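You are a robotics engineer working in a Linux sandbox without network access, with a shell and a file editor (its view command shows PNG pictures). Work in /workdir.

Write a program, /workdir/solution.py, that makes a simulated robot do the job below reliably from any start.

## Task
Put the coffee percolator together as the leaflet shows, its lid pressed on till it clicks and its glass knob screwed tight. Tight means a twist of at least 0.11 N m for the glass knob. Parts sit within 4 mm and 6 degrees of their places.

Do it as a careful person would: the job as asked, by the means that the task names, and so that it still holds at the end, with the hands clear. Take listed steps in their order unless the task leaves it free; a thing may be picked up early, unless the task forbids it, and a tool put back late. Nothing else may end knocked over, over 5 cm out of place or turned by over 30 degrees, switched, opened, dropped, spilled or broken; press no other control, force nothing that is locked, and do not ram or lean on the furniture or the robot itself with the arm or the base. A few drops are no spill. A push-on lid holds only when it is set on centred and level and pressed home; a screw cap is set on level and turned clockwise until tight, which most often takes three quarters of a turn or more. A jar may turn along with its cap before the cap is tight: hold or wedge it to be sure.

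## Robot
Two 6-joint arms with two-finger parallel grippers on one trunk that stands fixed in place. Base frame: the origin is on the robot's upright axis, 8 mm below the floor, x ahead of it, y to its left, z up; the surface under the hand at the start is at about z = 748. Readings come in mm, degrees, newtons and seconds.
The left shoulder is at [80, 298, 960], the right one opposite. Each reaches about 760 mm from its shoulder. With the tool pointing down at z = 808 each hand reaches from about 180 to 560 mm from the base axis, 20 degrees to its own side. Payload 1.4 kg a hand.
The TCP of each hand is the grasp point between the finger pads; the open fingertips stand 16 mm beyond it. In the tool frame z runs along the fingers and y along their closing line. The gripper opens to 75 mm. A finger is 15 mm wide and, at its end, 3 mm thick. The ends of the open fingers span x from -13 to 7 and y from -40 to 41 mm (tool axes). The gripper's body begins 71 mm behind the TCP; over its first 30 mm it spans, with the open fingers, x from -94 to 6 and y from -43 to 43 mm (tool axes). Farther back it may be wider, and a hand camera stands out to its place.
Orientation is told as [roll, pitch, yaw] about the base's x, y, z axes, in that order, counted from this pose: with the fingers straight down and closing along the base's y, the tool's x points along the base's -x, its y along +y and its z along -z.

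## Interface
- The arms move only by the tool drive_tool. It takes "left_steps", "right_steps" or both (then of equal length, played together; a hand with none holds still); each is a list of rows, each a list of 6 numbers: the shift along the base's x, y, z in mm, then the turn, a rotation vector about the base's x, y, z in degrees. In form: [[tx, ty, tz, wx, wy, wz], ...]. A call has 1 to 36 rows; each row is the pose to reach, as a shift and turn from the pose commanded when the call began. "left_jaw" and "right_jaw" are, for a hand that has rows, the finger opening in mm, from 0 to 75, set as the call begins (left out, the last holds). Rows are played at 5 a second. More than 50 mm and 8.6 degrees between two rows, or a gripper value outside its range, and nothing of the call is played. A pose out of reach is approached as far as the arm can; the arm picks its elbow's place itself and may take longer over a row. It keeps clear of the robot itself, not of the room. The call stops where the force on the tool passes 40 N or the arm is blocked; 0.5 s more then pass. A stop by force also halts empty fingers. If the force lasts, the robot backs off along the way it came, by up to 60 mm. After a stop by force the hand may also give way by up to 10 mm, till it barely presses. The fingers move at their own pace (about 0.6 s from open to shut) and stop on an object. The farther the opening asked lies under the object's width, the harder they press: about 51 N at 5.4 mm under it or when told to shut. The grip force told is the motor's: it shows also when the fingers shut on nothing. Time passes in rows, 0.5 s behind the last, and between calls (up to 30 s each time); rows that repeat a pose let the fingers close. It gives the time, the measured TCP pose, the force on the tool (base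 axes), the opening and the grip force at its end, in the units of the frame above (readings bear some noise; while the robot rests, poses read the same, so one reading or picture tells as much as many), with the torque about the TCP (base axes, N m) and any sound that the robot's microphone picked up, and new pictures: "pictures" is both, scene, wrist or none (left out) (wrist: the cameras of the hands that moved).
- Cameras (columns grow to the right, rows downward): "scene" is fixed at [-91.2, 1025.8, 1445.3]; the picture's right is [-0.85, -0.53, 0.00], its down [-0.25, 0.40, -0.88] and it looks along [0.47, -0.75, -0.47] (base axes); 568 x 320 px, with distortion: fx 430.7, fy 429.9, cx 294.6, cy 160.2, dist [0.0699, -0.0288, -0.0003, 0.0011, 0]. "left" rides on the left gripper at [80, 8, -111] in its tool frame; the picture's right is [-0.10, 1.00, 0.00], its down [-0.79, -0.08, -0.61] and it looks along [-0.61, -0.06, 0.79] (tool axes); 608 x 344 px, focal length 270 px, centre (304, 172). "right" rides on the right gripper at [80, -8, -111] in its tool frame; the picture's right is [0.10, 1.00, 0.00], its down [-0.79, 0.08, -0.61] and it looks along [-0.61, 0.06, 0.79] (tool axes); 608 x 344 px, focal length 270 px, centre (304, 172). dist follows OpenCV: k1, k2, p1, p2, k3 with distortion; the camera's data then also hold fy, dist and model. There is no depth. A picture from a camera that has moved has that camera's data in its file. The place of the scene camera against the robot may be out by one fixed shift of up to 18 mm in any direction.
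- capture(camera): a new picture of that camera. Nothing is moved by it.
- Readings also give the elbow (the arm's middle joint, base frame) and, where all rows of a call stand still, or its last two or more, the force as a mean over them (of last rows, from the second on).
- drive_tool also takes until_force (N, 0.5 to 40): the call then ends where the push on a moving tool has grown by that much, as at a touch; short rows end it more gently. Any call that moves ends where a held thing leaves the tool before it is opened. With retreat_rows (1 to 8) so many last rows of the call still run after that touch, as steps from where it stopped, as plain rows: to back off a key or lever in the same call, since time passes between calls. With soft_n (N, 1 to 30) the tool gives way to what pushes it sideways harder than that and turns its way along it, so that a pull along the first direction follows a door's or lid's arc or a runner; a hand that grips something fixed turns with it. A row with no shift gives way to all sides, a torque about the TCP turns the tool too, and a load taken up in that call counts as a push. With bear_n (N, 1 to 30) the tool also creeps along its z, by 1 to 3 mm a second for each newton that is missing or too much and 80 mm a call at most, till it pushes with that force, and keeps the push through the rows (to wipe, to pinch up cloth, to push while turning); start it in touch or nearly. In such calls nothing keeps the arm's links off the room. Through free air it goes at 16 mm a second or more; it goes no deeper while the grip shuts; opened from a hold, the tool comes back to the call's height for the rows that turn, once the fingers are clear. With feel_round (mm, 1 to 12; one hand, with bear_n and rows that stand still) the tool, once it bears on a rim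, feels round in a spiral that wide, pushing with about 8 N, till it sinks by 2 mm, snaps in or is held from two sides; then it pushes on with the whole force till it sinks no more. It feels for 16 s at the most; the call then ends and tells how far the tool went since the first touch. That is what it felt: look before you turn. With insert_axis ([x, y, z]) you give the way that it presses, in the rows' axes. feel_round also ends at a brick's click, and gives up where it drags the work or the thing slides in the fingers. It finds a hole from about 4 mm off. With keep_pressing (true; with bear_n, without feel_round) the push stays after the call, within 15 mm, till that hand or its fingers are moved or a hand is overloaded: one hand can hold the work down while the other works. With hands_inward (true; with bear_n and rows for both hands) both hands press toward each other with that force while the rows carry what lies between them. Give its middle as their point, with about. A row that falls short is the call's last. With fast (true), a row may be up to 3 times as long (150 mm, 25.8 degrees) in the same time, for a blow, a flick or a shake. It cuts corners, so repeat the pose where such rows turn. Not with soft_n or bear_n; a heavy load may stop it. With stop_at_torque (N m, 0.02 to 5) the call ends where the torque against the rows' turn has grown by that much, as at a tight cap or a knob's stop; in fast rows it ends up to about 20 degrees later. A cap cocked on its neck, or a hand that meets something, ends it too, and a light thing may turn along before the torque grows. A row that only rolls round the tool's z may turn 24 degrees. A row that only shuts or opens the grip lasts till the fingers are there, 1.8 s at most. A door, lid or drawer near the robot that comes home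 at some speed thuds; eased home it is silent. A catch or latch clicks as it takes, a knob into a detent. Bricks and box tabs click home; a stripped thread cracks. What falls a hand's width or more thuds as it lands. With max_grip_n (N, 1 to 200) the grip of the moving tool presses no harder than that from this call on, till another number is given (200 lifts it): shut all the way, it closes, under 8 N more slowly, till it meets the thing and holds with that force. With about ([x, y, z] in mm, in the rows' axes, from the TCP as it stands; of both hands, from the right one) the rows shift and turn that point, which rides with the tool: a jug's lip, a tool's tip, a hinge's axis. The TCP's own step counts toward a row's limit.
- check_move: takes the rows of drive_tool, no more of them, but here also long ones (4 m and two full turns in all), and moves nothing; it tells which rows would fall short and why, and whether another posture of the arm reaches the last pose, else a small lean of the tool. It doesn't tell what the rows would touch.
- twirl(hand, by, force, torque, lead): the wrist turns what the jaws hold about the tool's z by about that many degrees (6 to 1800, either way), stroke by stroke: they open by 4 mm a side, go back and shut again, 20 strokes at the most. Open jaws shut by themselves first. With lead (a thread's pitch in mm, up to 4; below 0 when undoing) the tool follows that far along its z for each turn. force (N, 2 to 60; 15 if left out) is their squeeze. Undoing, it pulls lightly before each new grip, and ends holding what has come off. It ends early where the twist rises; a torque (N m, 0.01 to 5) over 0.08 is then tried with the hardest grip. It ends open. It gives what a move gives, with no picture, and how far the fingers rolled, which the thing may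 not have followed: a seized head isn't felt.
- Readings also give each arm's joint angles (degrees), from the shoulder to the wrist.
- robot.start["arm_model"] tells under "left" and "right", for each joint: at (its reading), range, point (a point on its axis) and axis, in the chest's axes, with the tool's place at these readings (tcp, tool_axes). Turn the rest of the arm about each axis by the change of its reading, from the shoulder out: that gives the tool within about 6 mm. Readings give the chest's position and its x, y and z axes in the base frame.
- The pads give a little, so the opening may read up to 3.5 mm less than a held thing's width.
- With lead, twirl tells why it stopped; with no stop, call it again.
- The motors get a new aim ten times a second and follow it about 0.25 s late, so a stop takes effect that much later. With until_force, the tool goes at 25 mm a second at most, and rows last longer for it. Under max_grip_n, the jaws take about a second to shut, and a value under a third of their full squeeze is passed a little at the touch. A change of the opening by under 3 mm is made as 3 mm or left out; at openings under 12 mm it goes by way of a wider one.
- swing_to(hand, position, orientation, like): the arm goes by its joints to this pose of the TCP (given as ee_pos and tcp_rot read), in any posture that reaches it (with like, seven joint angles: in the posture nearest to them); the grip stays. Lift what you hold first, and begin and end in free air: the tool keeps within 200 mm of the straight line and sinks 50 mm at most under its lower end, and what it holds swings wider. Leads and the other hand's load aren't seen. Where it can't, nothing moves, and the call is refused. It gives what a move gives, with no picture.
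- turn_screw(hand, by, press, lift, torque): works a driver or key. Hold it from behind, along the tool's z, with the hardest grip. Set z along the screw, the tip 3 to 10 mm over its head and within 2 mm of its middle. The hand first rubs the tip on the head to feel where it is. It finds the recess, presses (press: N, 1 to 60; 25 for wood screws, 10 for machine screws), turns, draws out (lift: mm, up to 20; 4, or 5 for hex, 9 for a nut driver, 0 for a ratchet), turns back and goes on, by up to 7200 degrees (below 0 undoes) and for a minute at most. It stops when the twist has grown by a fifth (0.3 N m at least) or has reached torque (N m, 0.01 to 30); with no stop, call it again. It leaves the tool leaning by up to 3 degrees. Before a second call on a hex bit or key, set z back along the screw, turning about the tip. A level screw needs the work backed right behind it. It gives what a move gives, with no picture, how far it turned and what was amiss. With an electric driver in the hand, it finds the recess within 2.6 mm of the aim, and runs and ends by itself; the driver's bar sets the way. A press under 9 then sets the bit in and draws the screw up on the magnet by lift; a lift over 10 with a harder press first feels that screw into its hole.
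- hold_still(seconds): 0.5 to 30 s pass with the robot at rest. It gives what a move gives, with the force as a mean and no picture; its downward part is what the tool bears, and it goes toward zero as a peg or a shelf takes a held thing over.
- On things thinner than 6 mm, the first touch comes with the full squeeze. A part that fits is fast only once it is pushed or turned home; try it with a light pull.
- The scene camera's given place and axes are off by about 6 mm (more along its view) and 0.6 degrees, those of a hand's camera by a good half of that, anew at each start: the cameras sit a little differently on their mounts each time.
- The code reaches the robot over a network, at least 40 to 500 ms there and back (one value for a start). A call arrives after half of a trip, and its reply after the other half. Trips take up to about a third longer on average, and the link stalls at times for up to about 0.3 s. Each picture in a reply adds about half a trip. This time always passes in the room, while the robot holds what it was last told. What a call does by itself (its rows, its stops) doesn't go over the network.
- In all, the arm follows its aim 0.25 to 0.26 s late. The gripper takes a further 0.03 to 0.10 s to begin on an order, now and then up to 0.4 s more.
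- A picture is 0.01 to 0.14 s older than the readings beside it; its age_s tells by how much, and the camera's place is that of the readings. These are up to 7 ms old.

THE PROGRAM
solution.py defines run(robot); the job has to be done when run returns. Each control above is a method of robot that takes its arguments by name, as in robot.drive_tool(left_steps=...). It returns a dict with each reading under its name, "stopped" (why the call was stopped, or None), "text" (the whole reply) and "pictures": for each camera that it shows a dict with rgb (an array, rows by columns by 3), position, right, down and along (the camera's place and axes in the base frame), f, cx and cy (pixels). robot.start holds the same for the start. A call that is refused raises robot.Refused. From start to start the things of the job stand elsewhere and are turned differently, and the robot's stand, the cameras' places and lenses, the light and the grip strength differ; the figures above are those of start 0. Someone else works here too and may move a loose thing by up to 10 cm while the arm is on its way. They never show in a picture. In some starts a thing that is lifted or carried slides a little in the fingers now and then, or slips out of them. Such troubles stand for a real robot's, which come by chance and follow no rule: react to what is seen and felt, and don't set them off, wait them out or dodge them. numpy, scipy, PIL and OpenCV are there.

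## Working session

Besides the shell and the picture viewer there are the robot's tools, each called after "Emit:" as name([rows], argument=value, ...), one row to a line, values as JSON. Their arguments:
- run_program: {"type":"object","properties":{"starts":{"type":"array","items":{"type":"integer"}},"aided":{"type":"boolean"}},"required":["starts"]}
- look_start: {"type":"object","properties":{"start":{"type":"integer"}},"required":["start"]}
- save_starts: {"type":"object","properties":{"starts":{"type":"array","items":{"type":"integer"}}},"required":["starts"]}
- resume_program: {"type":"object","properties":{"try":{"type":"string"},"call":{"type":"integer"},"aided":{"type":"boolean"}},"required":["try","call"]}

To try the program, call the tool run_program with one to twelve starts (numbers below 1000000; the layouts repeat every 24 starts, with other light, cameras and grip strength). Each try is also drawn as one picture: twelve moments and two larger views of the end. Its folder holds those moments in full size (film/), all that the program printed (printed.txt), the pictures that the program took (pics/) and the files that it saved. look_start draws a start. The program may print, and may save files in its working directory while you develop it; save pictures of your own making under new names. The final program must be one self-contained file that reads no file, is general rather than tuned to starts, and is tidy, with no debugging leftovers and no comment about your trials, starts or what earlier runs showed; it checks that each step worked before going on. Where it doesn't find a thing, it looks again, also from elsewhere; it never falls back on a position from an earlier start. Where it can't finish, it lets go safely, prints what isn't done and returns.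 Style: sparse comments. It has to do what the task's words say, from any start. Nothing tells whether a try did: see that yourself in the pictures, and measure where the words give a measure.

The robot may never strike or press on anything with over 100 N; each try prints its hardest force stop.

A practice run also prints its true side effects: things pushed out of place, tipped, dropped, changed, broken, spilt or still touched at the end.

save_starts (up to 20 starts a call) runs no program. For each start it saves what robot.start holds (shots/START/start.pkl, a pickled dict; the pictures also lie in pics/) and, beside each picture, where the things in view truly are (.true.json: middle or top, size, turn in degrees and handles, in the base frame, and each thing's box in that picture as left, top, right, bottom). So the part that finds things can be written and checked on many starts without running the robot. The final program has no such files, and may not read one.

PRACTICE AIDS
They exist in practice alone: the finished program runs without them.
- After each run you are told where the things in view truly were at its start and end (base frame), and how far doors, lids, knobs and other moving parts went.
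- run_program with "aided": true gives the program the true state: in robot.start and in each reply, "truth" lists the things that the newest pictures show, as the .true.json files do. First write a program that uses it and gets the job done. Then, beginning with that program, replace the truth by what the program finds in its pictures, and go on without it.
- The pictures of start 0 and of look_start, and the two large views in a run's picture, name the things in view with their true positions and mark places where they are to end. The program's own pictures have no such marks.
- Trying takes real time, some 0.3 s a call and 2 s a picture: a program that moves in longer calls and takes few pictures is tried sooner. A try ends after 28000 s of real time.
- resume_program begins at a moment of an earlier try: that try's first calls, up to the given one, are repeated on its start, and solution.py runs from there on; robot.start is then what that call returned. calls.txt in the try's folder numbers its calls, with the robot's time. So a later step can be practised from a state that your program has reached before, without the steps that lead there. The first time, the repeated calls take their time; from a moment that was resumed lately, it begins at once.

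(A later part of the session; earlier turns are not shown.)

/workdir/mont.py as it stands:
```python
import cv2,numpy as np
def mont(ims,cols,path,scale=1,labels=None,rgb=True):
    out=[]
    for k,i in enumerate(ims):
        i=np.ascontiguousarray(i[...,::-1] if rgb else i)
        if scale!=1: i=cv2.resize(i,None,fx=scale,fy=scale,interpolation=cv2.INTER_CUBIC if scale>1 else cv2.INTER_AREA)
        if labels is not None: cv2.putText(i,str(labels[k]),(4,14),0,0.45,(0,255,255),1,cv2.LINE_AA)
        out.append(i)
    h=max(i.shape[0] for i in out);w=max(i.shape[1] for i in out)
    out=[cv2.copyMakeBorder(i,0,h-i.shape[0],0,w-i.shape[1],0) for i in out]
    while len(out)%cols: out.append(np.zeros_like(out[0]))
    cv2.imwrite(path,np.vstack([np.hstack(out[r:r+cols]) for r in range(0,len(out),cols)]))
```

```bash
cd /workdir && cat mod/60_job.py dev/head.py
```

```text
# ---------------------------------------------------------------- handling things on the table

SURVEY = ((-35, 250, 1005, 5, 0), (-38, 400, 1005, 15, 0), (-5, 400, 1005, 15, 0), (-20, 440, 990, 20, -20))
SEARCH_ORDER = (POT, LID, FILTER, RING, BASKET, PLATE, STEM, KNOB, SPRING)
POT_WEIGHT = 4.5


class Hold:
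    """A part between the shut fingers. Z is its pose in the tool frame."""

    def __init__(self, arm, thing, tool, height):
        self.arm, self.shape, self.height, self.taken_at = arm, thing.shape, height, arm.tool
        seen = inv(tool) @ thing.X
        x, y, z = apply(seen, height * UP)
        aside = np.sign(y) * WALL * (self.shape is POT)
        self.Z = pose((x, aside, z), (0, np.arctan2(seen[0, 2], seen[2, 2]) / RAD, 0)) @ pose(-height * UP)
        self.as_taken = self.Z

    @property
    def foot(self):
        return self.Z[:3, 3]

    @property
    def support(self):
        return (self.foot, POT_WEIGHT * UP) if self.shape is POT else None

    @property
    def firm(self):
        return self.arm.squeeze > 0.4 and 2 < self.arm.opening < HANDLING[self.shape].width + 3

    def tool_for(self, foot, turn=0, lean=0):
        return pose(foot, (0, 0, bearing(foot - self.arm.root) + turn)) @ pose(turn=(0, -lean, 0)) @ inv(self.Z)


class Worker:
    def __init__(self, robot):
        self.body = Body(robot)
        self.arms = [Arm(name, self.body) for name in ("left", "right")]
        self.scene = Scene(self.arms)
        self.hold = None

    def other(self, arm):
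        return self.arms[arm is self.arms[0]]

    def look(self, arm):
        view = View(self.body.call("capture", camera=arm.name), arm, self.other(arm))
        log('view', arm.name, self.body.reply, [(a.errors.copy(), a.mount, a.table_tint) for a in self.arms], self.scene.table)  # DEV
        return view

    def bulk(self, arm, jaw=None):
        points = hand_points(round(max(arm.opening, jaw or 0)))
        if self.hold and self.hold.arm is arm:
            points = np.vstack([points, apply(self.hold.Z, self.hold.shape.hull)])
        return points

    def make_room(self, arm, poses, jaw=None):
        other = self.other(arm)
        needed = np.vstack([sweep(self.bulk(arm, jaw), arm.tool, *poses), forearm_points(arm, poses[-1])])
        taken = np.vstack([apply(other.tool, self.bulk(other)), forearm_points(other, other.tool)])
        if hands_gap(taken, needed) < 35 and not (self.hold and self.hold.arm is other):
            self.park(other)

    def leave_pot(self, arm):
        pot = self.scene.things.get(POT)
        if pot and norm((arm.tool[:3, 3] - pot.foot)[:2]) < 40:
            rise = self.scene.posts_of(POT, pot.foot)[:, 3].max() + 15 - apply(arm.tool, self.bulk(arm))[:, 2].min()
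            goals = [shifted(arm.tool, by * UP) for by in np.arange(rise, 0, -8)]
            if goals := [goal for goal in goals if arm.joints_for(goal) is not None]:
                arm.move(goals[0], step=12, free=False)

    def travel(self, arm, goal, jaw=None, then=()):
        if distance(arm.tool, goal) > 12:
            self.leave_pot(arm)
            cost, poses = route(self.scene, arm, arm.tool, goal, self.bulk(arm, jaw))
            if cost > 100: say('  route cost', arm.name, cost)  # DEV
            self.make_room(arm, [*poses, *then], jaw)
            arm.move(*poses, jaw=jaw)

    def park(self, arm):
        home = tool_pose((270, 350 * arm.side, 1000), 8 * arm.side, 8)
        if distance(arm.tool, home) > 25:
            self.leave_pot(arm)
            arm.move(*route(self.scene, arm, arm.tool, home, self.bulk(arm))[1])

    def survey(self, wanted, swing=0):
        """Looks over the table with both hands, finds the wanted things and, from them, the arms' errors."""
        scene, views = self.scene, []
        for arm in self.arms:
            self.park(arm)
        for arm in self.arms:
            arm.move(tool_pose((290, 300 * arm.side, 1000), 0, 4), jaw=75)
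            own = [self.look(arm)]
            for angle, away, height, pitch, aside in SURVEY:
                place = arm.root + away * direction((angle + swing) * arm.side) + height * UP
                arm.move(tool_pose(place, (angle + swing + aside) * arm.side, pitch), jaw=0)
                own.append(self.look(arm))
            arm.move(tool_pose((270, 350 * arm.side, 1000), 8 * arm.side, 8), jaw=40)
            own.append(self.look(arm))
            if not scene.sightings:
                fit_mount(own)
                for view in own:
                    view.update()
                fit_table_tint(own, scene.table)
            views += own
        fresh = not scene.sightings
        for _ in range(2 * fresh):
            scene.calibrate(views)
        known, scene.things = scene.things, {}
        for shape in SEARCH_ORDER:
            if shape in wanted and (found := scene.find(views, shape)):
                scene.sightings = [s for s in scene.sightings if not (fresh and s.thing.shape is shape)]
                scene.learn(found, views)
        scene.things = {**known, **scene.things}
        if POT not in scene.things:
            raise Setback("the pot was not found")
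        scene.find_handle(views)
        scene.map_table(views)
        say('table', scene.table, 'handle', scene.handle, truth(self, POT))  # DEV

    def close_in(self, shape, grasp, jaw):
        """Brings the fingers to a part on the table by sight. Returns the part and the tool's pose as seen."""
        scene, arm, noted = self.scene, grasp.arm, self.scene.things[shape]
        say(shape.name, arm.name, 'cost', grasp.cost, 'pitch', PITCHES[grasp.pitch], 'h', grasp.height, 't', self.body.reply['clock'])  # DEV
        self.travel(arm, grasp.X @ BACK, jaw, then=[grasp.X])
        thing, views = Thing(shape, noted.X, (2.5, 2.5, 2.5, 0.3, 0.3, 1), False), [self.look(arm)]
        seek(views, thing, scene.others(shape))
        for step in range(5):
            found = fit(views, [thing], scene.table, scene.others(shape), slack=0.7)
            goal = shifted(grasp.X, thing.foot - noted.foot) @ inv(motion(views[-1].station.fix))
            error = apply(goal, FINGERTIP) - apply(arm.tool, FINGERTIP)
            show(views[-1], [thing], 'pick')  # DEV
            say(' pick', qs(found), thing.foot - noted.foot, error)  # DEV
            if quality(found[-1:], thing) < 0.45:
                scene.things.pop(shape)
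                raise Setback(f"the {shape.name} is not where it was")
            if abs(error).max() < 1.5 or step == 4:
                return thing, views[-1].tool
            if step == 0:
                arm.move(goal @ pose((0, 0, -30)), shifted(goal, 2 * UP), step=15)
            arm.nudge(goal, FINGERTIP, (1.2, 1.2, 1, 1.5, 1.5, 5))
            views[1:] = [self.look(arm)]

    def lift(self, arm, thing, tool, height, by):
        handling = HANDLING[thing.shape]
        arm.grip(handling.jaw, handling.force)
        self.hold = Hold(arm, thing, tool, height)
        say(' grip', arm.opening, arm.squeeze)  # DEV
        if self.hold.firm:
            arm.move(shifted(arm.tool, by), step=8, push=self.hold.support, free=False)
        if not self.hold.firm:
            raise Setback(f"the fingers missed the {thing.shape.name}")
        return self.hold

    def take(self, shape, grasp):
        thing, tool = self.close_in(shape, grasp, HANDLING[shape].width + 22)
        self.scene.things.pop(shape)
        return self.lift(grasp.arm, thing, tool, grasp.height, 14 * UP + 3 * direction(bearing(grasp.arm.root - thing.foot)))

    def let_go(self, gap=12):
        arm, shape = self.hold.arm, self.hold.shape
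        self.hold = None
        arm.play([arm.q])
        arm.grip(HANDLING[shape].width + gap)

    def set_down(self, tool):
        hold = self.hold
        hold.arm.move(shifted(tool, 3 * UP), step=6, push=hold.support, free=False)
        hold.arm.move(shifted(tool, -1.5 * UP), step=3, free=False)
        foot = apply(hold.arm.tool, hold.foot)
        self.let_go(22)
        self.scene.things[hold.shape] = Thing(hold.shape, pose((*foot[:2], self.scene.table)))
        hold.arm.move(hold.arm.tool @ BACK, step=15)

    def confirm(self, arm, shape):
        scene, views = self.scene, [self.look(arm)]
        thing = Thing(shape, scene.things[shape].X, (5, 5, 2, 0.3, 0.3, 1), False)
        seek(views, thing, scene.others(shape))
        found = fit(views, [thing], scene.table, scene.others(shape), slack=0.3)
        show(views[-1], [thing], 'confirm')  # DEV
        say(' confirm', qs(found), thing.foot - scene.things[shape].foot, truth(self, shape))  # DEV
        if quality(found, thing) < 0.5:
            raise Setback(f"the {shape.name} did not end up where it was put")
        scene.things[shape] = Thing(shape, pose((*thing.foot[:2], scene.table)))

    def pull_in(self, shape, grasp):
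        arm = grasp.arm
        grasp.X = shifted(grasp.X, 2 * UP)
        self.close_in(shape, grasp, 0)
        touching = shifted(arm.tool, -3 * UP)
        arm.move(touching, shifted(touching, grasp.pull), step=6, push=(FINGERTIP, -3 * UP))
        arm.move(arm.tool @ BACK, step=15)
        self.scene.things[shape].X = shifted(self.scene.things[shape].X, grasp.pull)
        self.confirm(arm, shape)

    def rearrange(self, shape, gain):
        """Stands a thing elsewhere if that makes the rest of the job easier by at least this much."""
        scene, thing = self.scene, self.scene.things[shape]
        effort, grasp = best_grasp(grasps(scene, shape, thing.foot), shape, scene.posts([shape]))
        if grasp is None:
            return False
        if grasp.pull is not None:
            self.pull_in(shape, grasp)
            return True
        arm, outlook = grasp.arm, Outlook(scene, shape)
        now = outlook.cost(thing.foot)
        say('rearrange?', shape.name, now, effort)  # DEV
        if now < gain or now < gain + effort / 2 + stand_for(outlook, shifted(grasp.X, 14 * UP), Hold(arm, thing, grasp.X, grasp.height))[0]:
            return False
        hold = self.take(shape, grasp)
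        cost, poses, turn = stand_for(outlook, arm.tool, hold)
        if poses is None:
            raise Setback(f"there is no room for the {shape.name}")
        say(' stand', cost, (poses[-1] @ hold.Z)[:3, 3], turn, len(poses))  # DEV
        self.make_room(arm, poses)
        arm.move(*poses, step=25, push=hold.support)
        scene.handle += turn * (shape is POT)
        self.set_down(shifted(poses[-1], -14 * UP))
        self.confirm(arm, shape)
        return True

    def clear_way(self, shape, options):
        """Moves aside one part that is in the way of the best grasp."""
        scene = self.scene
        grasp = best_grasp(options, shape, scene.posts([shape, *PARTS]))[1]
        return grasp is not None and any(
            gap_to(grasp.points, scene.posts_of(other.shape, other.foot)) < 10 and self.rearrange(other.shape, 20)
            for other in scene.others(shape) if other.shape is not POT)

    def fetch(self, shape):
        scene = self.scene
        for _ in range(6):
            options = grasps(scene, shape, scene.things[shape].foot)
            cost, grasp = best_grasp(options, shape, scene.posts([shape]), scene.things[POT].foot)
            if cost < RELAY_COST + 15 or not (self.clear_way(shape, options) or self.rearrange(shape, 20)):
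                if grasp is not None:
                    return self.take(shape, grasp)
                break
        raise Setback(f"the {shape.name} is out of reach")

    def free_hands(self):
        """Puts back what is held, and leaves the hand open."""
        hold = self.hold
        if hold is None:
            return
        pot = self.scene.things.get(POT)
        in_pot = [pot is not None and norm((X[:3, 3] - pot.foot)[:2]) < 40 for X in (hold.taken_at, hold.arm.tool)]
        if hold.firm and not in_pot[0]:
            self.travel(hold.arm, shifted(hold.taken_at, 14 * UP))
            self.set_down(hold.taken_at)
        else:
            self.let_go()


import pickle as _pk
_F=open('log.pkl','wb');_T=open('log.txt','w')
np.set_printoptions(precision=2,suppress=True,linewidth=200)
def log(*a):
    _pk.dump(a,_F);_F.flush()
def say(*a):
    print(*[round(float(x),2) if isinstance(x,(float,np.floating)) else x for x in a],file=_T,flush=True)
_N={'percolator pot':POT,'pump stem':STEM,'stem spring':SPRING,'coffee basket':BASKET,'mesh filter':FILTER,'spreader plate':PLATE,'percolator lid':LID,'seal ring':RING,'glass knob':KNOB}
def true_rel(job,shape):
    T={_N[t['name']]:t for t in job.body.reply.get('truth') or [] if t['name'] in _N}
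    if POT not in T or shape not in T: return ''
    f=lambda t:np.r_[t['centre'][:2],t['foot_top_z'][0]]
    return 'T%s t%s'%((f(T[shape])-f(T[POT])+13.3*direction(T[POT]['yaw'])).round(1),T[shape]['tilt'])
_K=[0]
def show(v,things,tag):
    import os
    os.makedirs('my',exist_ok=True);scale=2
    im=cv2.resize((255*(v.rgb/255)**.8).astype('u1'),None,fx=scale,fy=scale,interpolation=cv2.INTER_CUBIC)
    for t in things:
        Z=inv(v.X)@t.X;eye=inv(Z)[:3,3];P,_=t.shape.edges(eye,4*norm(eye)/v.f);x=apply(Z,P);uv=v.project(x);ok=v.clear[v.index(uv)]&(x[:,2]>20)
        for o in things:
            if o is not t: I=inv(o.X)@t.X;ok&=~o.shape.hides(apply(I,P),apply(I,eye))
        for q in (uv[ok]+.5)*scale-.5: cv2.circle(im,tuple(np.round(q*4).astype(int)),2,(0,255,0),-1,cv2.LINE_AA,2)
    _K[0]+=1;cv2.imwrite('my/%03d_%s_%s.jpg'%(_K[0],tag,v.arm.name[0]),im[::-1,::-1,::-1])
    print('#%d'%_K[0],end='',file=_T)
_C=[0]
def called(control,r):
    _C[0]+=1
    t=r['text']
    if r.get('stopped'): say('  !stopped',_C[0],r['stopped'])
    for line in t.split('\n'):
        if any(w in line.lower() for w in ('sound','click','thud','crack','heard','approached')): say('  !',_C[0],line[:300])
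class _P(_pk.Pickler):
    def persistent_id(s,o):
        if isinstance(o,Body): return 'BODY'
        if isinstance(o,Shape) or isinstance(o,type):
            for k,v in globals().items():
                if v is o and k.isidentifier() and k!='Rotation': return k
def checkpoint(job,tag):
    with open('ck_%d.pkl'%_C[0],'wb') as f: _P(f).dump(job)
    say('== ck',_C[0],tag,job.body.reply['clock'])
def restore(robot,path):
    body=Body(robot)
    class U(_pk.Unpickler):
        def persistent_load(s,k): return body if k=='BODY' else globals()[k]
    _C[0]=int(path.split('_')[-1][:-4])
    return U(open(path,'rb')).load()
def truth(job,shape):
    for t in job.body.reply.get('truth') or []:
        if _N.get(t['name']) is shape: return t['centre'],t['foot_top_z'],'yaw',t['yaw'],'tilt',t['tilt']

def qs(found): return [(round(float(s.quality),2),s.count) for s in found]
def report(job,tag,views,pot,part,found):
    for v in views: show(v,[pot,part],tag)
    rel=inv(pot.X)@part.X
    say(' '+tag,part.shape.name[:4],rel[:3,3].round(1),'t%.1f'%tilt(rel),qs(found),true_rel(job,part.shape),true_rel(job,STEM) if tag=='held' and part.shape in(SPRING,BASKET,FILTER,PLATE) else '')
def finish(job):
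    say('END',[s.name for s in job.done],job.body.reply['clock'],_C[0])
_A=Assembler
def _make(robot):
    import os
    if robot.start['clock']>0:
        job=restore(robot,open('/workdir/resume.txt').read().strip())
        job.body.call('hold_still',seconds=.5)
        return job
    return _A(robot)
_run=run
def run(robot):
    global Assembler
    Assembler=_make
    try: _run(robot)
    except Exception:
        import traceback;say(traceback.format_exc());raise
```

```bash
cd /workdir && cat mod/70_assemble.py dev/truecam.py dev/lib.py
```

```text
# ---------------------------------------------------------------- putting it together

LID_LEAN = 5.0
TIGHT = 0.17
TRIAL_SHIFTS = np.vstack([np.zeros((2, 3)), 1.2 * direction([0, 180, 90, 270]), 2.2 * direction([45, 225, 135, 315])])


class Assembler(Worker):
    def __init__(self, robot):
        super().__init__(robot)
        self.done, self.fetched = [], []
        self.axis = np.zeros(3)
        self.tube = np.zeros(3)
        self.clicked = False

    @property
    def pot_foot(self):
        return self.scene.things[POT].foot

    def watch(self, arm, *poses):
        """Posts the other hand where it sees the pot from the side while this one works through the poses."""
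        helper, busy = self.other(arm), sweep(self.bulk(arm, 60), poses[0], *poses)
        self.travel(helper, lookout(self.scene, helper, self.pot_foot + POT_HEIGHT * UP, busy, bearing(self.pot_foot - arm.root)), 75)

    def see_pot(self, arm, cover=()):
        """Pictures from both hands, brought into line by the pot, and the pot where this arm's readings put it."""
        views, pots = [self.look(arm), self.look(self.other(arm))], []
        for view in views:
            pot = Thing(CLOSED_POT if LID in self.done else POT, pose(self.pot_foot), (3, 3, 2, 0.4, 0.4, 1), False, POT_HEIGHT)
            if view.arm is not arm or len(view.outline(pot, cover)[0]) > 90:
                seek([view], pot, cover)
                if quality(fit([view], [pot], 0, cover, slack=0.01), pot) < 0.4:
                    show(view, [pot], 'nopot')  # DEV
                    raise Setback("the pot is not where it was")
                pots.append(pot)
        views[0].station.slack = (0.01,) * 6
        views[1].shift(pots[0].top - pots[-1].top)
        self.scene.things[POT] = Thing(POT, pose((*(pots[0].top + pots[-1].top)[:2] / 2, self.scene.table)))
        return views, pots[0]

    def see_held(self):
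        hold = self.hold
        held = Thing(hold.shape, hold.arm.tool @ hold.Z, (3, 0.6, 3, 0.6, 4, 1), False, hold.height + 4)
        held.expected = hold.arm.tool @ hold.as_taken
        views, pot = self.see_pot(hold.arm, [held])
        seek(views, held, [pot])
        found = fit(views, [pot, held], 0)
        report(self, 'held', views, pot, held, found)  # DEV
        if not hold.firm:
            raise Setback(f"the {hold.shape.name} slipped out")
        hold.Z = inv(views[0].tool) @ held.X
        return pot, held

    def see_seated(self, arm, shape):
        """The pot, the part in or on it, and the stem."""
        axis = self.axis * (HANDLING[shape].meets == STEM_TIP or shape is STEM)
        seat = pose(axis + HANDLING[shape].sits * UP)
        views, pot = self.see_pot(arm, [Thing(shape, shifted(seat, self.pot_foot))])
        stem = Thing(STEM, pot.X @ pose(self.axis + HANDLING[STEM].sits * UP), (3, 3, 0.7, 0.2, 0.2, 1), False, STEM.height)
        below = [Thing(other, pot.X @ pose(self.axis + HANDLING[other].sits * UP)) for other in self.done[1:]]
        results = []
        for rise, slack in ((0, (2, 2, 2, 1, 1, 1)), *((rise, (2, 2, 5, 4, 4, 1)) for rise in range(5, 45, 12))):
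            part = stem if shape is STEM else Thing(shape, shifted(pot.X @ seat, rise * UP), slack, False, shape.height / 2)
            others = [pot] if shape is STEM else [pot, stem, *below]
            seek(views, part, others)
            found = fit(views, [part], 0, others, slack=0.01)
            results.append((quality(found, part), part))
            report(self, 'seat', views, pot, part, found)  # DEV
            if results[-1][0] > 0.6:
                break
        match, part = max(results, key=first)
        if match < 0.45:
            raise Setback(f"the {shape.name} is not to be seen in its place")
        if shape in (BASKET, FILTER, PLATE):
            seek(views, stem, [pot, part, *below])
            found = fit(views, [stem], 0, [pot, part, *below], slack=0.01)
            report(self, 'stem', views, pot, stem, found)  # DEV
        self.axis = apply(inv(pot.X), stem.top) * (1, 1, 0)
        if shape is BASKET:
            self.tube = apply(inv(pot.X), part.top) * (1, 1, 0)
        return pot, part, stem

    def look_in(self):
        """Brings the better placed hand over the pot, as upright as it can be, and returns its arm."""
        foot = self.pot_foot
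        arm = min(self.arms, key=lambda arm: max(norm((foot - arm.root)[:2]), 500) + norm(foot - arm.tool[:3, 3]) / 100)
        poses = pose(foot + (self.scene.crown_top + 35) * UP, (0, 0, bearing(foot - arm.root))) @ UPRIGHT_GRASPS
        X = poses[np.argmin(strain(arm, poses) + PITCHES / 2)]
        self.watch(arm, X, shifted(X, -70 * UP))
        self.travel(arm, X)
        arm.grip(60)
        return arm

    def retake(self, arm, thing, height, lift):
        """Grips a part again that is in or on the pot."""
        X = grasp_pose(apply(thing.X, height * UP), bearing(thing.foot - arm.root), tilt(arm.tool @ DOWNWARD))
        arm.grip(HANDLING[thing.shape].width + 16)
        arm.move(X, step=12)
        arm.nudge(X, FINGERTIP, (0.8, 0.8, 1.2, 1, 1, 6))
        return self.lift(arm, thing, arm.tool, height, lift * UP)

    def align(self, aim, gap=6.0, lean=0.0):
        """Holds the part's foot that far over a point of the pot, on the line along which the shoulder lowers it."""
        hold, arm = self.hold, self.hold.arm
        for _ in range(6):
            pot, held = self.see_held()
            rising = arm.levers(arm.q, hold.foot)[:3, 1]
            rising = rising / rising[2]
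            goal = hold.tool_for(apply(pot.X, aim) + gap * rising, lean=lean)
            error, askew = apply(goal, hold.foot) - held.foot, twist(goal @ inv(arm.tool))[3:5]
            if norm(error - error[2] * rising) < 0.75 and abs(error[2]) < 2.5 and norm(askew) < 2:
                break
            if norm(error) > 12:
                arm.move(goal, step=10)
            arm.nudge(goal, hold.foot, (0.45, 0.45, 2, 1.2, 1.2, 8))
        return pot, gap - error[2]

    def dip(self, depth):
        """Lowers the part by the shoulder alone, so that no other joint slips."""
        arm = self.hold.arm
        turn = -depth / arm.levers(arm.q, self.hold.foot)[2, 1]
        arm.follow(arm.q + np.outer((1 / 3, 2 / 3, 1), turn * (JOINTS == 1)), free=False)

    def engage(self, aim, depth):
        """Slips the held part over a tip in the pot, and makes sure that it went on by this depth."""
        for shift in TRIAL_SHIFTS:
            gap = self.align(aim + shift)[1]
            self.dip(gap + 8)
            pot, held = self.see_held()
            if apply(inv(pot.X), held.foot)[2] < aim[2] - depth:
                return pot
            self.dip(-8)
        raise Setback(f"the {self.hold.shape.name} does not go on")

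    def put_stem(self, hold):
        pot = self.see_held()[0]
        above, inside = (hold.tool_for(apply(pot.X, height * UP)) for height in (160, 9))
        hold.arm.move(above, inside, step=15)
        self.stand_stem(self.see_pot(hold.arm)[1], np.zeros(3))

    def stand_stem(self, pot, aim):
        hold = self.hold
        hold.arm.nudge(hold.tool_for(pot.top + aim + (8 - POT_HEIGHT) * UP), hold.foot, (0.5, 0.5, 2, 1, 1, 8))
        self.dip(6)
        self.axis = np.zeros(3)

    def thread(self, hold):
        if hold.shape is FILTER:
            self.align(self.axis + STEM_TIP * UP)
            self.dip(12)
            pot = self.engage(self.tube + TUBE_TOP * UP, 3)
        else:
            pot = self.engage(self.axis + STEM_TIP * UP, 3.5)
        hold.arm.move(hold.tool_for(apply(pot.X, self.axis + HANDLING[hold.shape].let_go * UP)), step=6, free=False)

    def put_lid(self, hold):
        """Dips the near side of the skirt in first, draws it against the wall, levels the lid and presses."""
        arm, out = hold.arm, direction(bearing(self.pot_foot - hold.arm.root))
        pot, gap = self.align(2.5 * out + POT_HEIGHT * UP, 10, LID_LEAN)
        self.body.heard = ""
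        self.dip(gap + 3)
        steps = [hold.tool_for(apply(pot.X, height * UP), lean=lean) for height, lean in ((146, 4), (142, 0))]
        arm.move(*steps, step=4, push=(hold.foot, -1.2 * out - 3 * UP))
        q = arm.q
        for force in (10, 16, 22, 28, 34):
            arm.play([q + arm.lead_for(q, FINGERTIP, -(force - less) * UP) for less in (4, 2, 0, 0)])
            say(' press', force, self.body.reply[arm.name + '_ft_force'], self.body.heard)  # DEV
            if "snap" in self.body.heard or "click" in self.body.heard:
                self.clicked = True
                break
        arm.play([q + arm.lead_for(q, FINGERTIP, -force * share * UP) for share in (0.6, 0.3, 0)])

    def put_ring(self, hold):
        self.dip(self.align(NECK_TOP * UP, 5)[1] + 5)

    def put_knob(self, hold):
        self.dip(self.align(NECK_TOP * UP, 5)[1] + 7)

    def put_in(self, hold):
        arm, handling = hold.arm, HANDLING[hold.shape]
        above, inside = (hold.tool_for(self.pot_foot + height * UP) for height in (self.scene.crown_top + 25, handling.let_go))
        self.watch(arm, above, inside)
        self.travel(arm, above)
        self.watch(arm, above, inside)
        checkpoint(self, 'over pot')  # DEV
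        {STEM: self.put_stem, LID: self.put_lid, RING: self.put_ring, KNOB: self.put_knob}.get(hold.shape, self.thread)(hold)
        self.scene.crown_top = max(self.scene.crown_top, handling.let_go + hold.shape.height + 2)
        if hold.shape is not KNOB:
            self.let_go()

    def settle(self, shape):
        """Checks that the part sits in its place and the stem in the middle, and mends what doesn't."""
        if shape is SPRING:  # It lies too deep to be seen, but the basket's height tells that it is there.
            shape = STEM
        handling, aim = HANDLING[shape], np.zeros(3)
        for attempt in range(6):
            arm = self.look_in()
            pot, part, stem = self.see_seated(arm, shape)
            seat = inv(pot.X) @ part.X
            if seat[2, 3] > handling.sits + 3 or tilt(seat) > 4 or (shape is LID and not self.clicked):
                self.put_in(self.retake(arm, part, handling.grips[0], 8))
            elif handling.sits < HANDLING[LID].sits and norm(self.axis) > (1.5 if shape is STEM else 2.3) + 0.15 * attempt:
                aim = (aim - 0.6 * self.axis) * (attempt > 0)
                self.retake(arm, stem, 144, 5)
                self.stand_stem(pot, aim)
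                self.let_go()
            else:
                return
        raise Setback(f"the {shape.name} does not sit right")

    def twist_knob(self, foot, start, end, force):
        """Turns the held knob about its own axis while pressing on it, and returns the torque that was read."""
        hold, arm = self.hold, self.hold.arm
        track = [arm.joints_for(hold.tool_for(foot, turn)) for turn in np.linspace(start, end, 3 + int(abs(end - start) / 5))[1:]]
        if any(q is None for q in track):
            raise Setback("the knob is out of reach")
        aims = arm.led(np.array(track))[0]
        arm.play([q + arm.lead_for(q, hold.foot, -force * UP) for q in (arm.q, *aims, aims[-1], aims[-1])])
        say(' twist', start, end, force, self.body.reply[arm.name + '_wrist_torque'], track[-1] - arm.q)  # DEV
        return self.body.reply[arm.name + "_wrist_torque"][2]

    def screw_tight(self):
        hold, arm = self.hold, self.hold.arm
        pot, knob = self.see_held()
        turns = [turn for turn in range(45, -46, -15) if strain(arm, hold.tool_for(knob.foot, turn)) < 15]
        now, loose = 0, []
        for _ in range(1100 // (turns[0] - turns[-1])):
            left = apply(inv(pot.X), knob.foot)[2] - HANDLING[KNOB].sits
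            for turn in [turn for turn in turns if turn < now and (left < 2.2 or turn in (0, turns[-1]))]:
                torque, now = self.twist_knob(knob.foot, now, turn, 6), turn
                if left > 2.2 or len(loose) < 3 or torque < np.median(loose) + 0.09:
                    loose.append(torque)
                elif self.twist_knob(apply(arm.tool, hold.foot), now - 2, now - 10, 14) > np.median(loose) + TIGHT:
                    self.let_go(17)
                    return
            self.let_go(17)
            foot, now = apply(arm.tool, hold.foot), turns[0]
            arm.move(*(hold.tool_for(foot, turn) for turn in turns[-2::-1]), step=100)
            pot, knob, _ = self.see_seated(arm, KNOB)
            arm.nudge(hold.tool_for(knob.foot, now), hold.foot, (1, 1, 1.5, 2, 2, 8))
            arm.grip(0, HANDLING[KNOB].force)
            self.hold = hold
        raise Setback("the knob does not get tight")

    def fit_part(self, shape):
        if shape in self.scene.things:
            hold = self.fetch(shape)
            self.fetched.append(shape)
            self.put_in(hold)
        elif self.hold:  # DEV
            self.put_in(self.hold)  # DEV
        if shape not in self.fetched:
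            raise Setback(f"the {shape.name} was not found")
        if shape is KNOB:
            if self.hold is None:
                arm = self.look_in()
                self.retake(arm, self.see_seated(arm, KNOB)[1], HANDLING[KNOB].grips[0], 0)
            self.screw_tight()
        checkpoint(self, 'settle')  # DEV
        self.settle(shape)

    def stand_pot(self):
        if not self.rearrange(POT, 12) and self.clear_way(POT, grasps(self.scene, POT, self.pot_foot)):
            self.rearrange(POT, 12)

    def assemble(self):
        for shape in (POT, *PARTS):
            if shape in self.done or shape is POT and self.fetched: continue  # DEV
            for attempt, swing in enumerate((0, 0, -14, 12, -7)):
                try:
                    if attempt or not self.scene.things:
                        self.free_hands()
                        self.survey([shape for shape in SEARCH_ORDER if shape not in self.done], swing)
                    checkpoint(self, shape.name)  # DEV
                    if shape is POT:
                        self.stand_pot()
                    else:
                        self.fit_part(shape)
                        self.done.append(shape)
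                    break
                except Setback as trouble:
                    print(f"Setback: {trouble}")
                    say('SETBACK', trouble)  # DEV
            else:
                return

    def withdraw(self):
        for step in (self.free_hands, lambda: self.park(self.arms[0]), lambda: self.park(self.arms[1])):
            try:
                step()
            except Setback as trouble:
                print(f"Setback: {trouble}")


def run(robot):
    assembler = Assembler(robot)
    assembler.assemble()
    assembler.withdraw()
    missing = [shape.name for shape in PARTS if shape not in assembler.done]
    print("Not fitted: " + ", ".join(missing) if missing else "The percolator is assembled.")
    finish(assembler)  # DEV
from dev.lib import *
from multiprocessing import Pool
def one(run):
    R=[]
    V=views_of(run);last={v.arm.name:v.arm for v in V}
    for v in V:
        a=last[v.arm.name];v.arm.errors,v.arm.mount,v.arm.table_tint=a.errors,a.mount,a.table_tint;v.update()
        things=[Thing(s,pose(tfoot(t,s)),(.3,.3,.3,.05,.05,1),False) for s,t in v.T.items() if t['foot_top_z'][0]<V[-1].table+5 and t['tilt']==0 and s is not STEM]
        things=[t for t in things if norm(t.foot-v.X[:3,3])<520 and v.outline(t,things)[2]>.5]
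        if not things: continue
        t0=max(things,key=lambda t:len(v.outline(t,things)[0]))
        t=Thing(t0.shape,t0.X,(7,7,4,.4,.4,1),False);seek([v],t,[o for o in things if o is not t0]);v.shift(t0.foot-t.foot);v.station.slack=(20,20,20,1,1,1)
        S=[s for s in fit([v],things,0,sigmas=(3,2,1.5,1,.8,.8)) if s.quality>.62]
        for s in S: R.append((v.arm.name,v.clock,v.station.q,s.thing.shape.name,s.thing.expected,s.Z,s.H,s.b,a.mount,a.errors))
    pickle.dump(R,open(f'runs/{run}/cam.pkl','wb'));return run,len(R)
if __name__=='__main__':
    runs=[os.path.basename(d) for a in sys.argv[1:] for d in glob.glob('runs/'+a)]
    with Pool(2) as p: print(p.map(one,runs))
import os
os.environ['OPENBLAS_NUM_THREADS']='1'
import glob,pickle,sys,time
sys.path.insert(0,'/workdir')
from mont import mont
for _f in sorted(glob.glob('/workdir/mod/*.py')): exec(compile(open(_f).read(),_f,'exec'))
cv2.setNumThreads(1)
np.set_printoptions(precision=2,suppress=True,linewidth=190)
NAMES={'percolator pot':POT,'pump stem':STEM,'stem spring':SPRING,'coffee basket':BASKET,'mesh filter':FILTER,'spreader plate':PLATE,'percolator lid':LID,'seal ring':RING,'glass knob':KNOB}
def truths(replies):
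    T={}
    for r in replies:
        for t in r.get('truth') or []:
            if t['name'] in NAMES:
                s=NAMES[t['name']];T[s]=pose(np.r_[t['centre'][:2],t['foot_top_z'][0]]-direction(t['yaw'])*12*(s is POT),(0,0,t['yaw']))
    return T
def draw(v,things,scale=1,gamma=1):
    im=cv2.resize((255*(v.rgb/255)**gamma).astype('u1'),None,fx=scale,fy=scale,interpolation=cv2.INTER_CUBIC)
    for t in things:
        Z=inv(v.X)@t.X;eye=inv(Z)[:3,3];P,_=t.shape.edges(eye,4*norm(eye)/v.f/scale**.5);x=apply(Z,P);uv=v.project(x);ok=v.clear[v.index(uv)]&(x[:,2]>20)
        for o in things:
            if o is not t: I=inv(o.X)@t.X;ok&=~o.shape.hides(apply(I,P),apply(I,eye))
        for q in (uv[ok]+.5)*scale-.5: cv2.circle(im,tuple(np.round(q*4).astype(int)),2,(0,255,0),-1,cv2.LINE_AA,2)
    return im
def log(*a): pass
def say(*a): print(*[round(float(x),2) if isinstance(x,float) else x for x in a])
def load(run):
    f=open(sorted(glob.glob(f'/workdir/runs/{run}/log.pkl'))[-1],'rb');L=[]
    try:
        while 1: L.append(pickle.load(f))
    except (EOFError,pickle.UnpicklingError): return L
def views_of(run):
    V=[]
    L=[l for l in load(run) if l[0]=='view']
    first={h:[l for l in L if l[1]==h][0][2] for h in('left','right')}
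    for l in L:
        A=[Limb(h,first[h]) for h in('left','right')]
        for a,s in zip(A,l[3]): a.errors,a.mount,a.table_tint=s
        k=l[1]=='right';v=View(l[2],A[k],A[1-k]);v.table=l[4];v.reply=l[2];v.clock=l[2]['clock']
        v.T={NAMES[t['name']]:t for t in l[2].get('truth') or [] if t['name'] in NAMES};V.append(v)
    return V
def tfoot(t,s): return np.r_[t['centre'][:2],t['foot_top_z'][0]]-direction(t['yaw'])*13*(s is POT)
def rzmap(pairs,R,Z0,Z1,step=.25,arc=100,scale=3):
    rs=np.arange(1,R,step);zs=np.arange(Z1,Z0,-step);M=np.zeros((len(zs),len(rs)));N=M+1e-9
    for v,t in pairs:
        Z=inv(v.X)@t.X;eye=inv(Z)[:3,3]
        gx,gy=(cv2.Sobel(v.image,-1,*o,scale=1/8)/v.light[...,None] for o in((1,0),(0,1)))
        for a in bearing(eye)+np.linspace(-arc,arc,41):
            P=rs[None,:,None]*direction(a)+zs[:,None,None]*UP
            uv=v.project(apply(Z,P));n=unit(v.project(apply(Z,P+.1*direction(a+90)))-uv)
            g=[cv2.remap(x,uv.astype('f4'),None,cv2.INTER_CUBIC) for x in(gx,gy)]
            e=norm(g[0]*n[...,1:]-g[1]*n[...,:1],axis=2)-1.5*norm(g[0]*n[...,:1]+g[1]*n[...,1:],axis=2)
            ok=v.clear[v.index(uv)];M+=np.sign(e)*np.sqrt(abs(e))*ok;N=N+ok
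    M=M/(N+5);im=cv2.applyColorMap((np.clip(M/M.max(),0,1)**1.5*255).astype('u1'),cv2.COLORMAP_INFERNO)[...,::-1]
    im=np.ascontiguousarray(cv2.resize(im,None,fx=scale,fy=scale));k=scale/step
    for z in range(int(Z0//5+1)*5,int(Z1),5): cv2.putText(im,str(z),(6,int((Z1-z)*k)+4),0,.35,(255,255,255));cv2.line(im,(0,int((Z1-z)*k)),(5,int((Z1-z)*k)),(255,255,255))
    for r in range(5,int(R),5): cv2.putText(im,str(r),(int((r-1)*k)-5,16),0,.35,(255,255,255));cv2.line(im,(int((r-1)*k),0),(int((r-1)*k),5),(255,255,255))
    cv2.polylines(im,[np.array([((r-1)*k+1,(Z1-z)*k+1) for r,z in pairs[0][1].shape.profile]).astype('i4')],True,(0,255,255))
    return im
def pot_in(v,closed=False,cover=()):
    f=tfoot(v.T[POT],POT);p=Thing(CLOSED_POT if closed else POT,pose(f),(3,3,3,.4,.4,1),False,150)
    seek([v],p,cover);S=fit([v],[p],0,cover,slack=.01)
    return p,quality(S,p),p.top-150*UP-f
def true_thing(v,s,d=0): return Thing(s,pose(np.array(v.T[s]['centre'])-s.height/2*UP+d),(.3,.3,.3,2,2,1),False,s.height/2)
```

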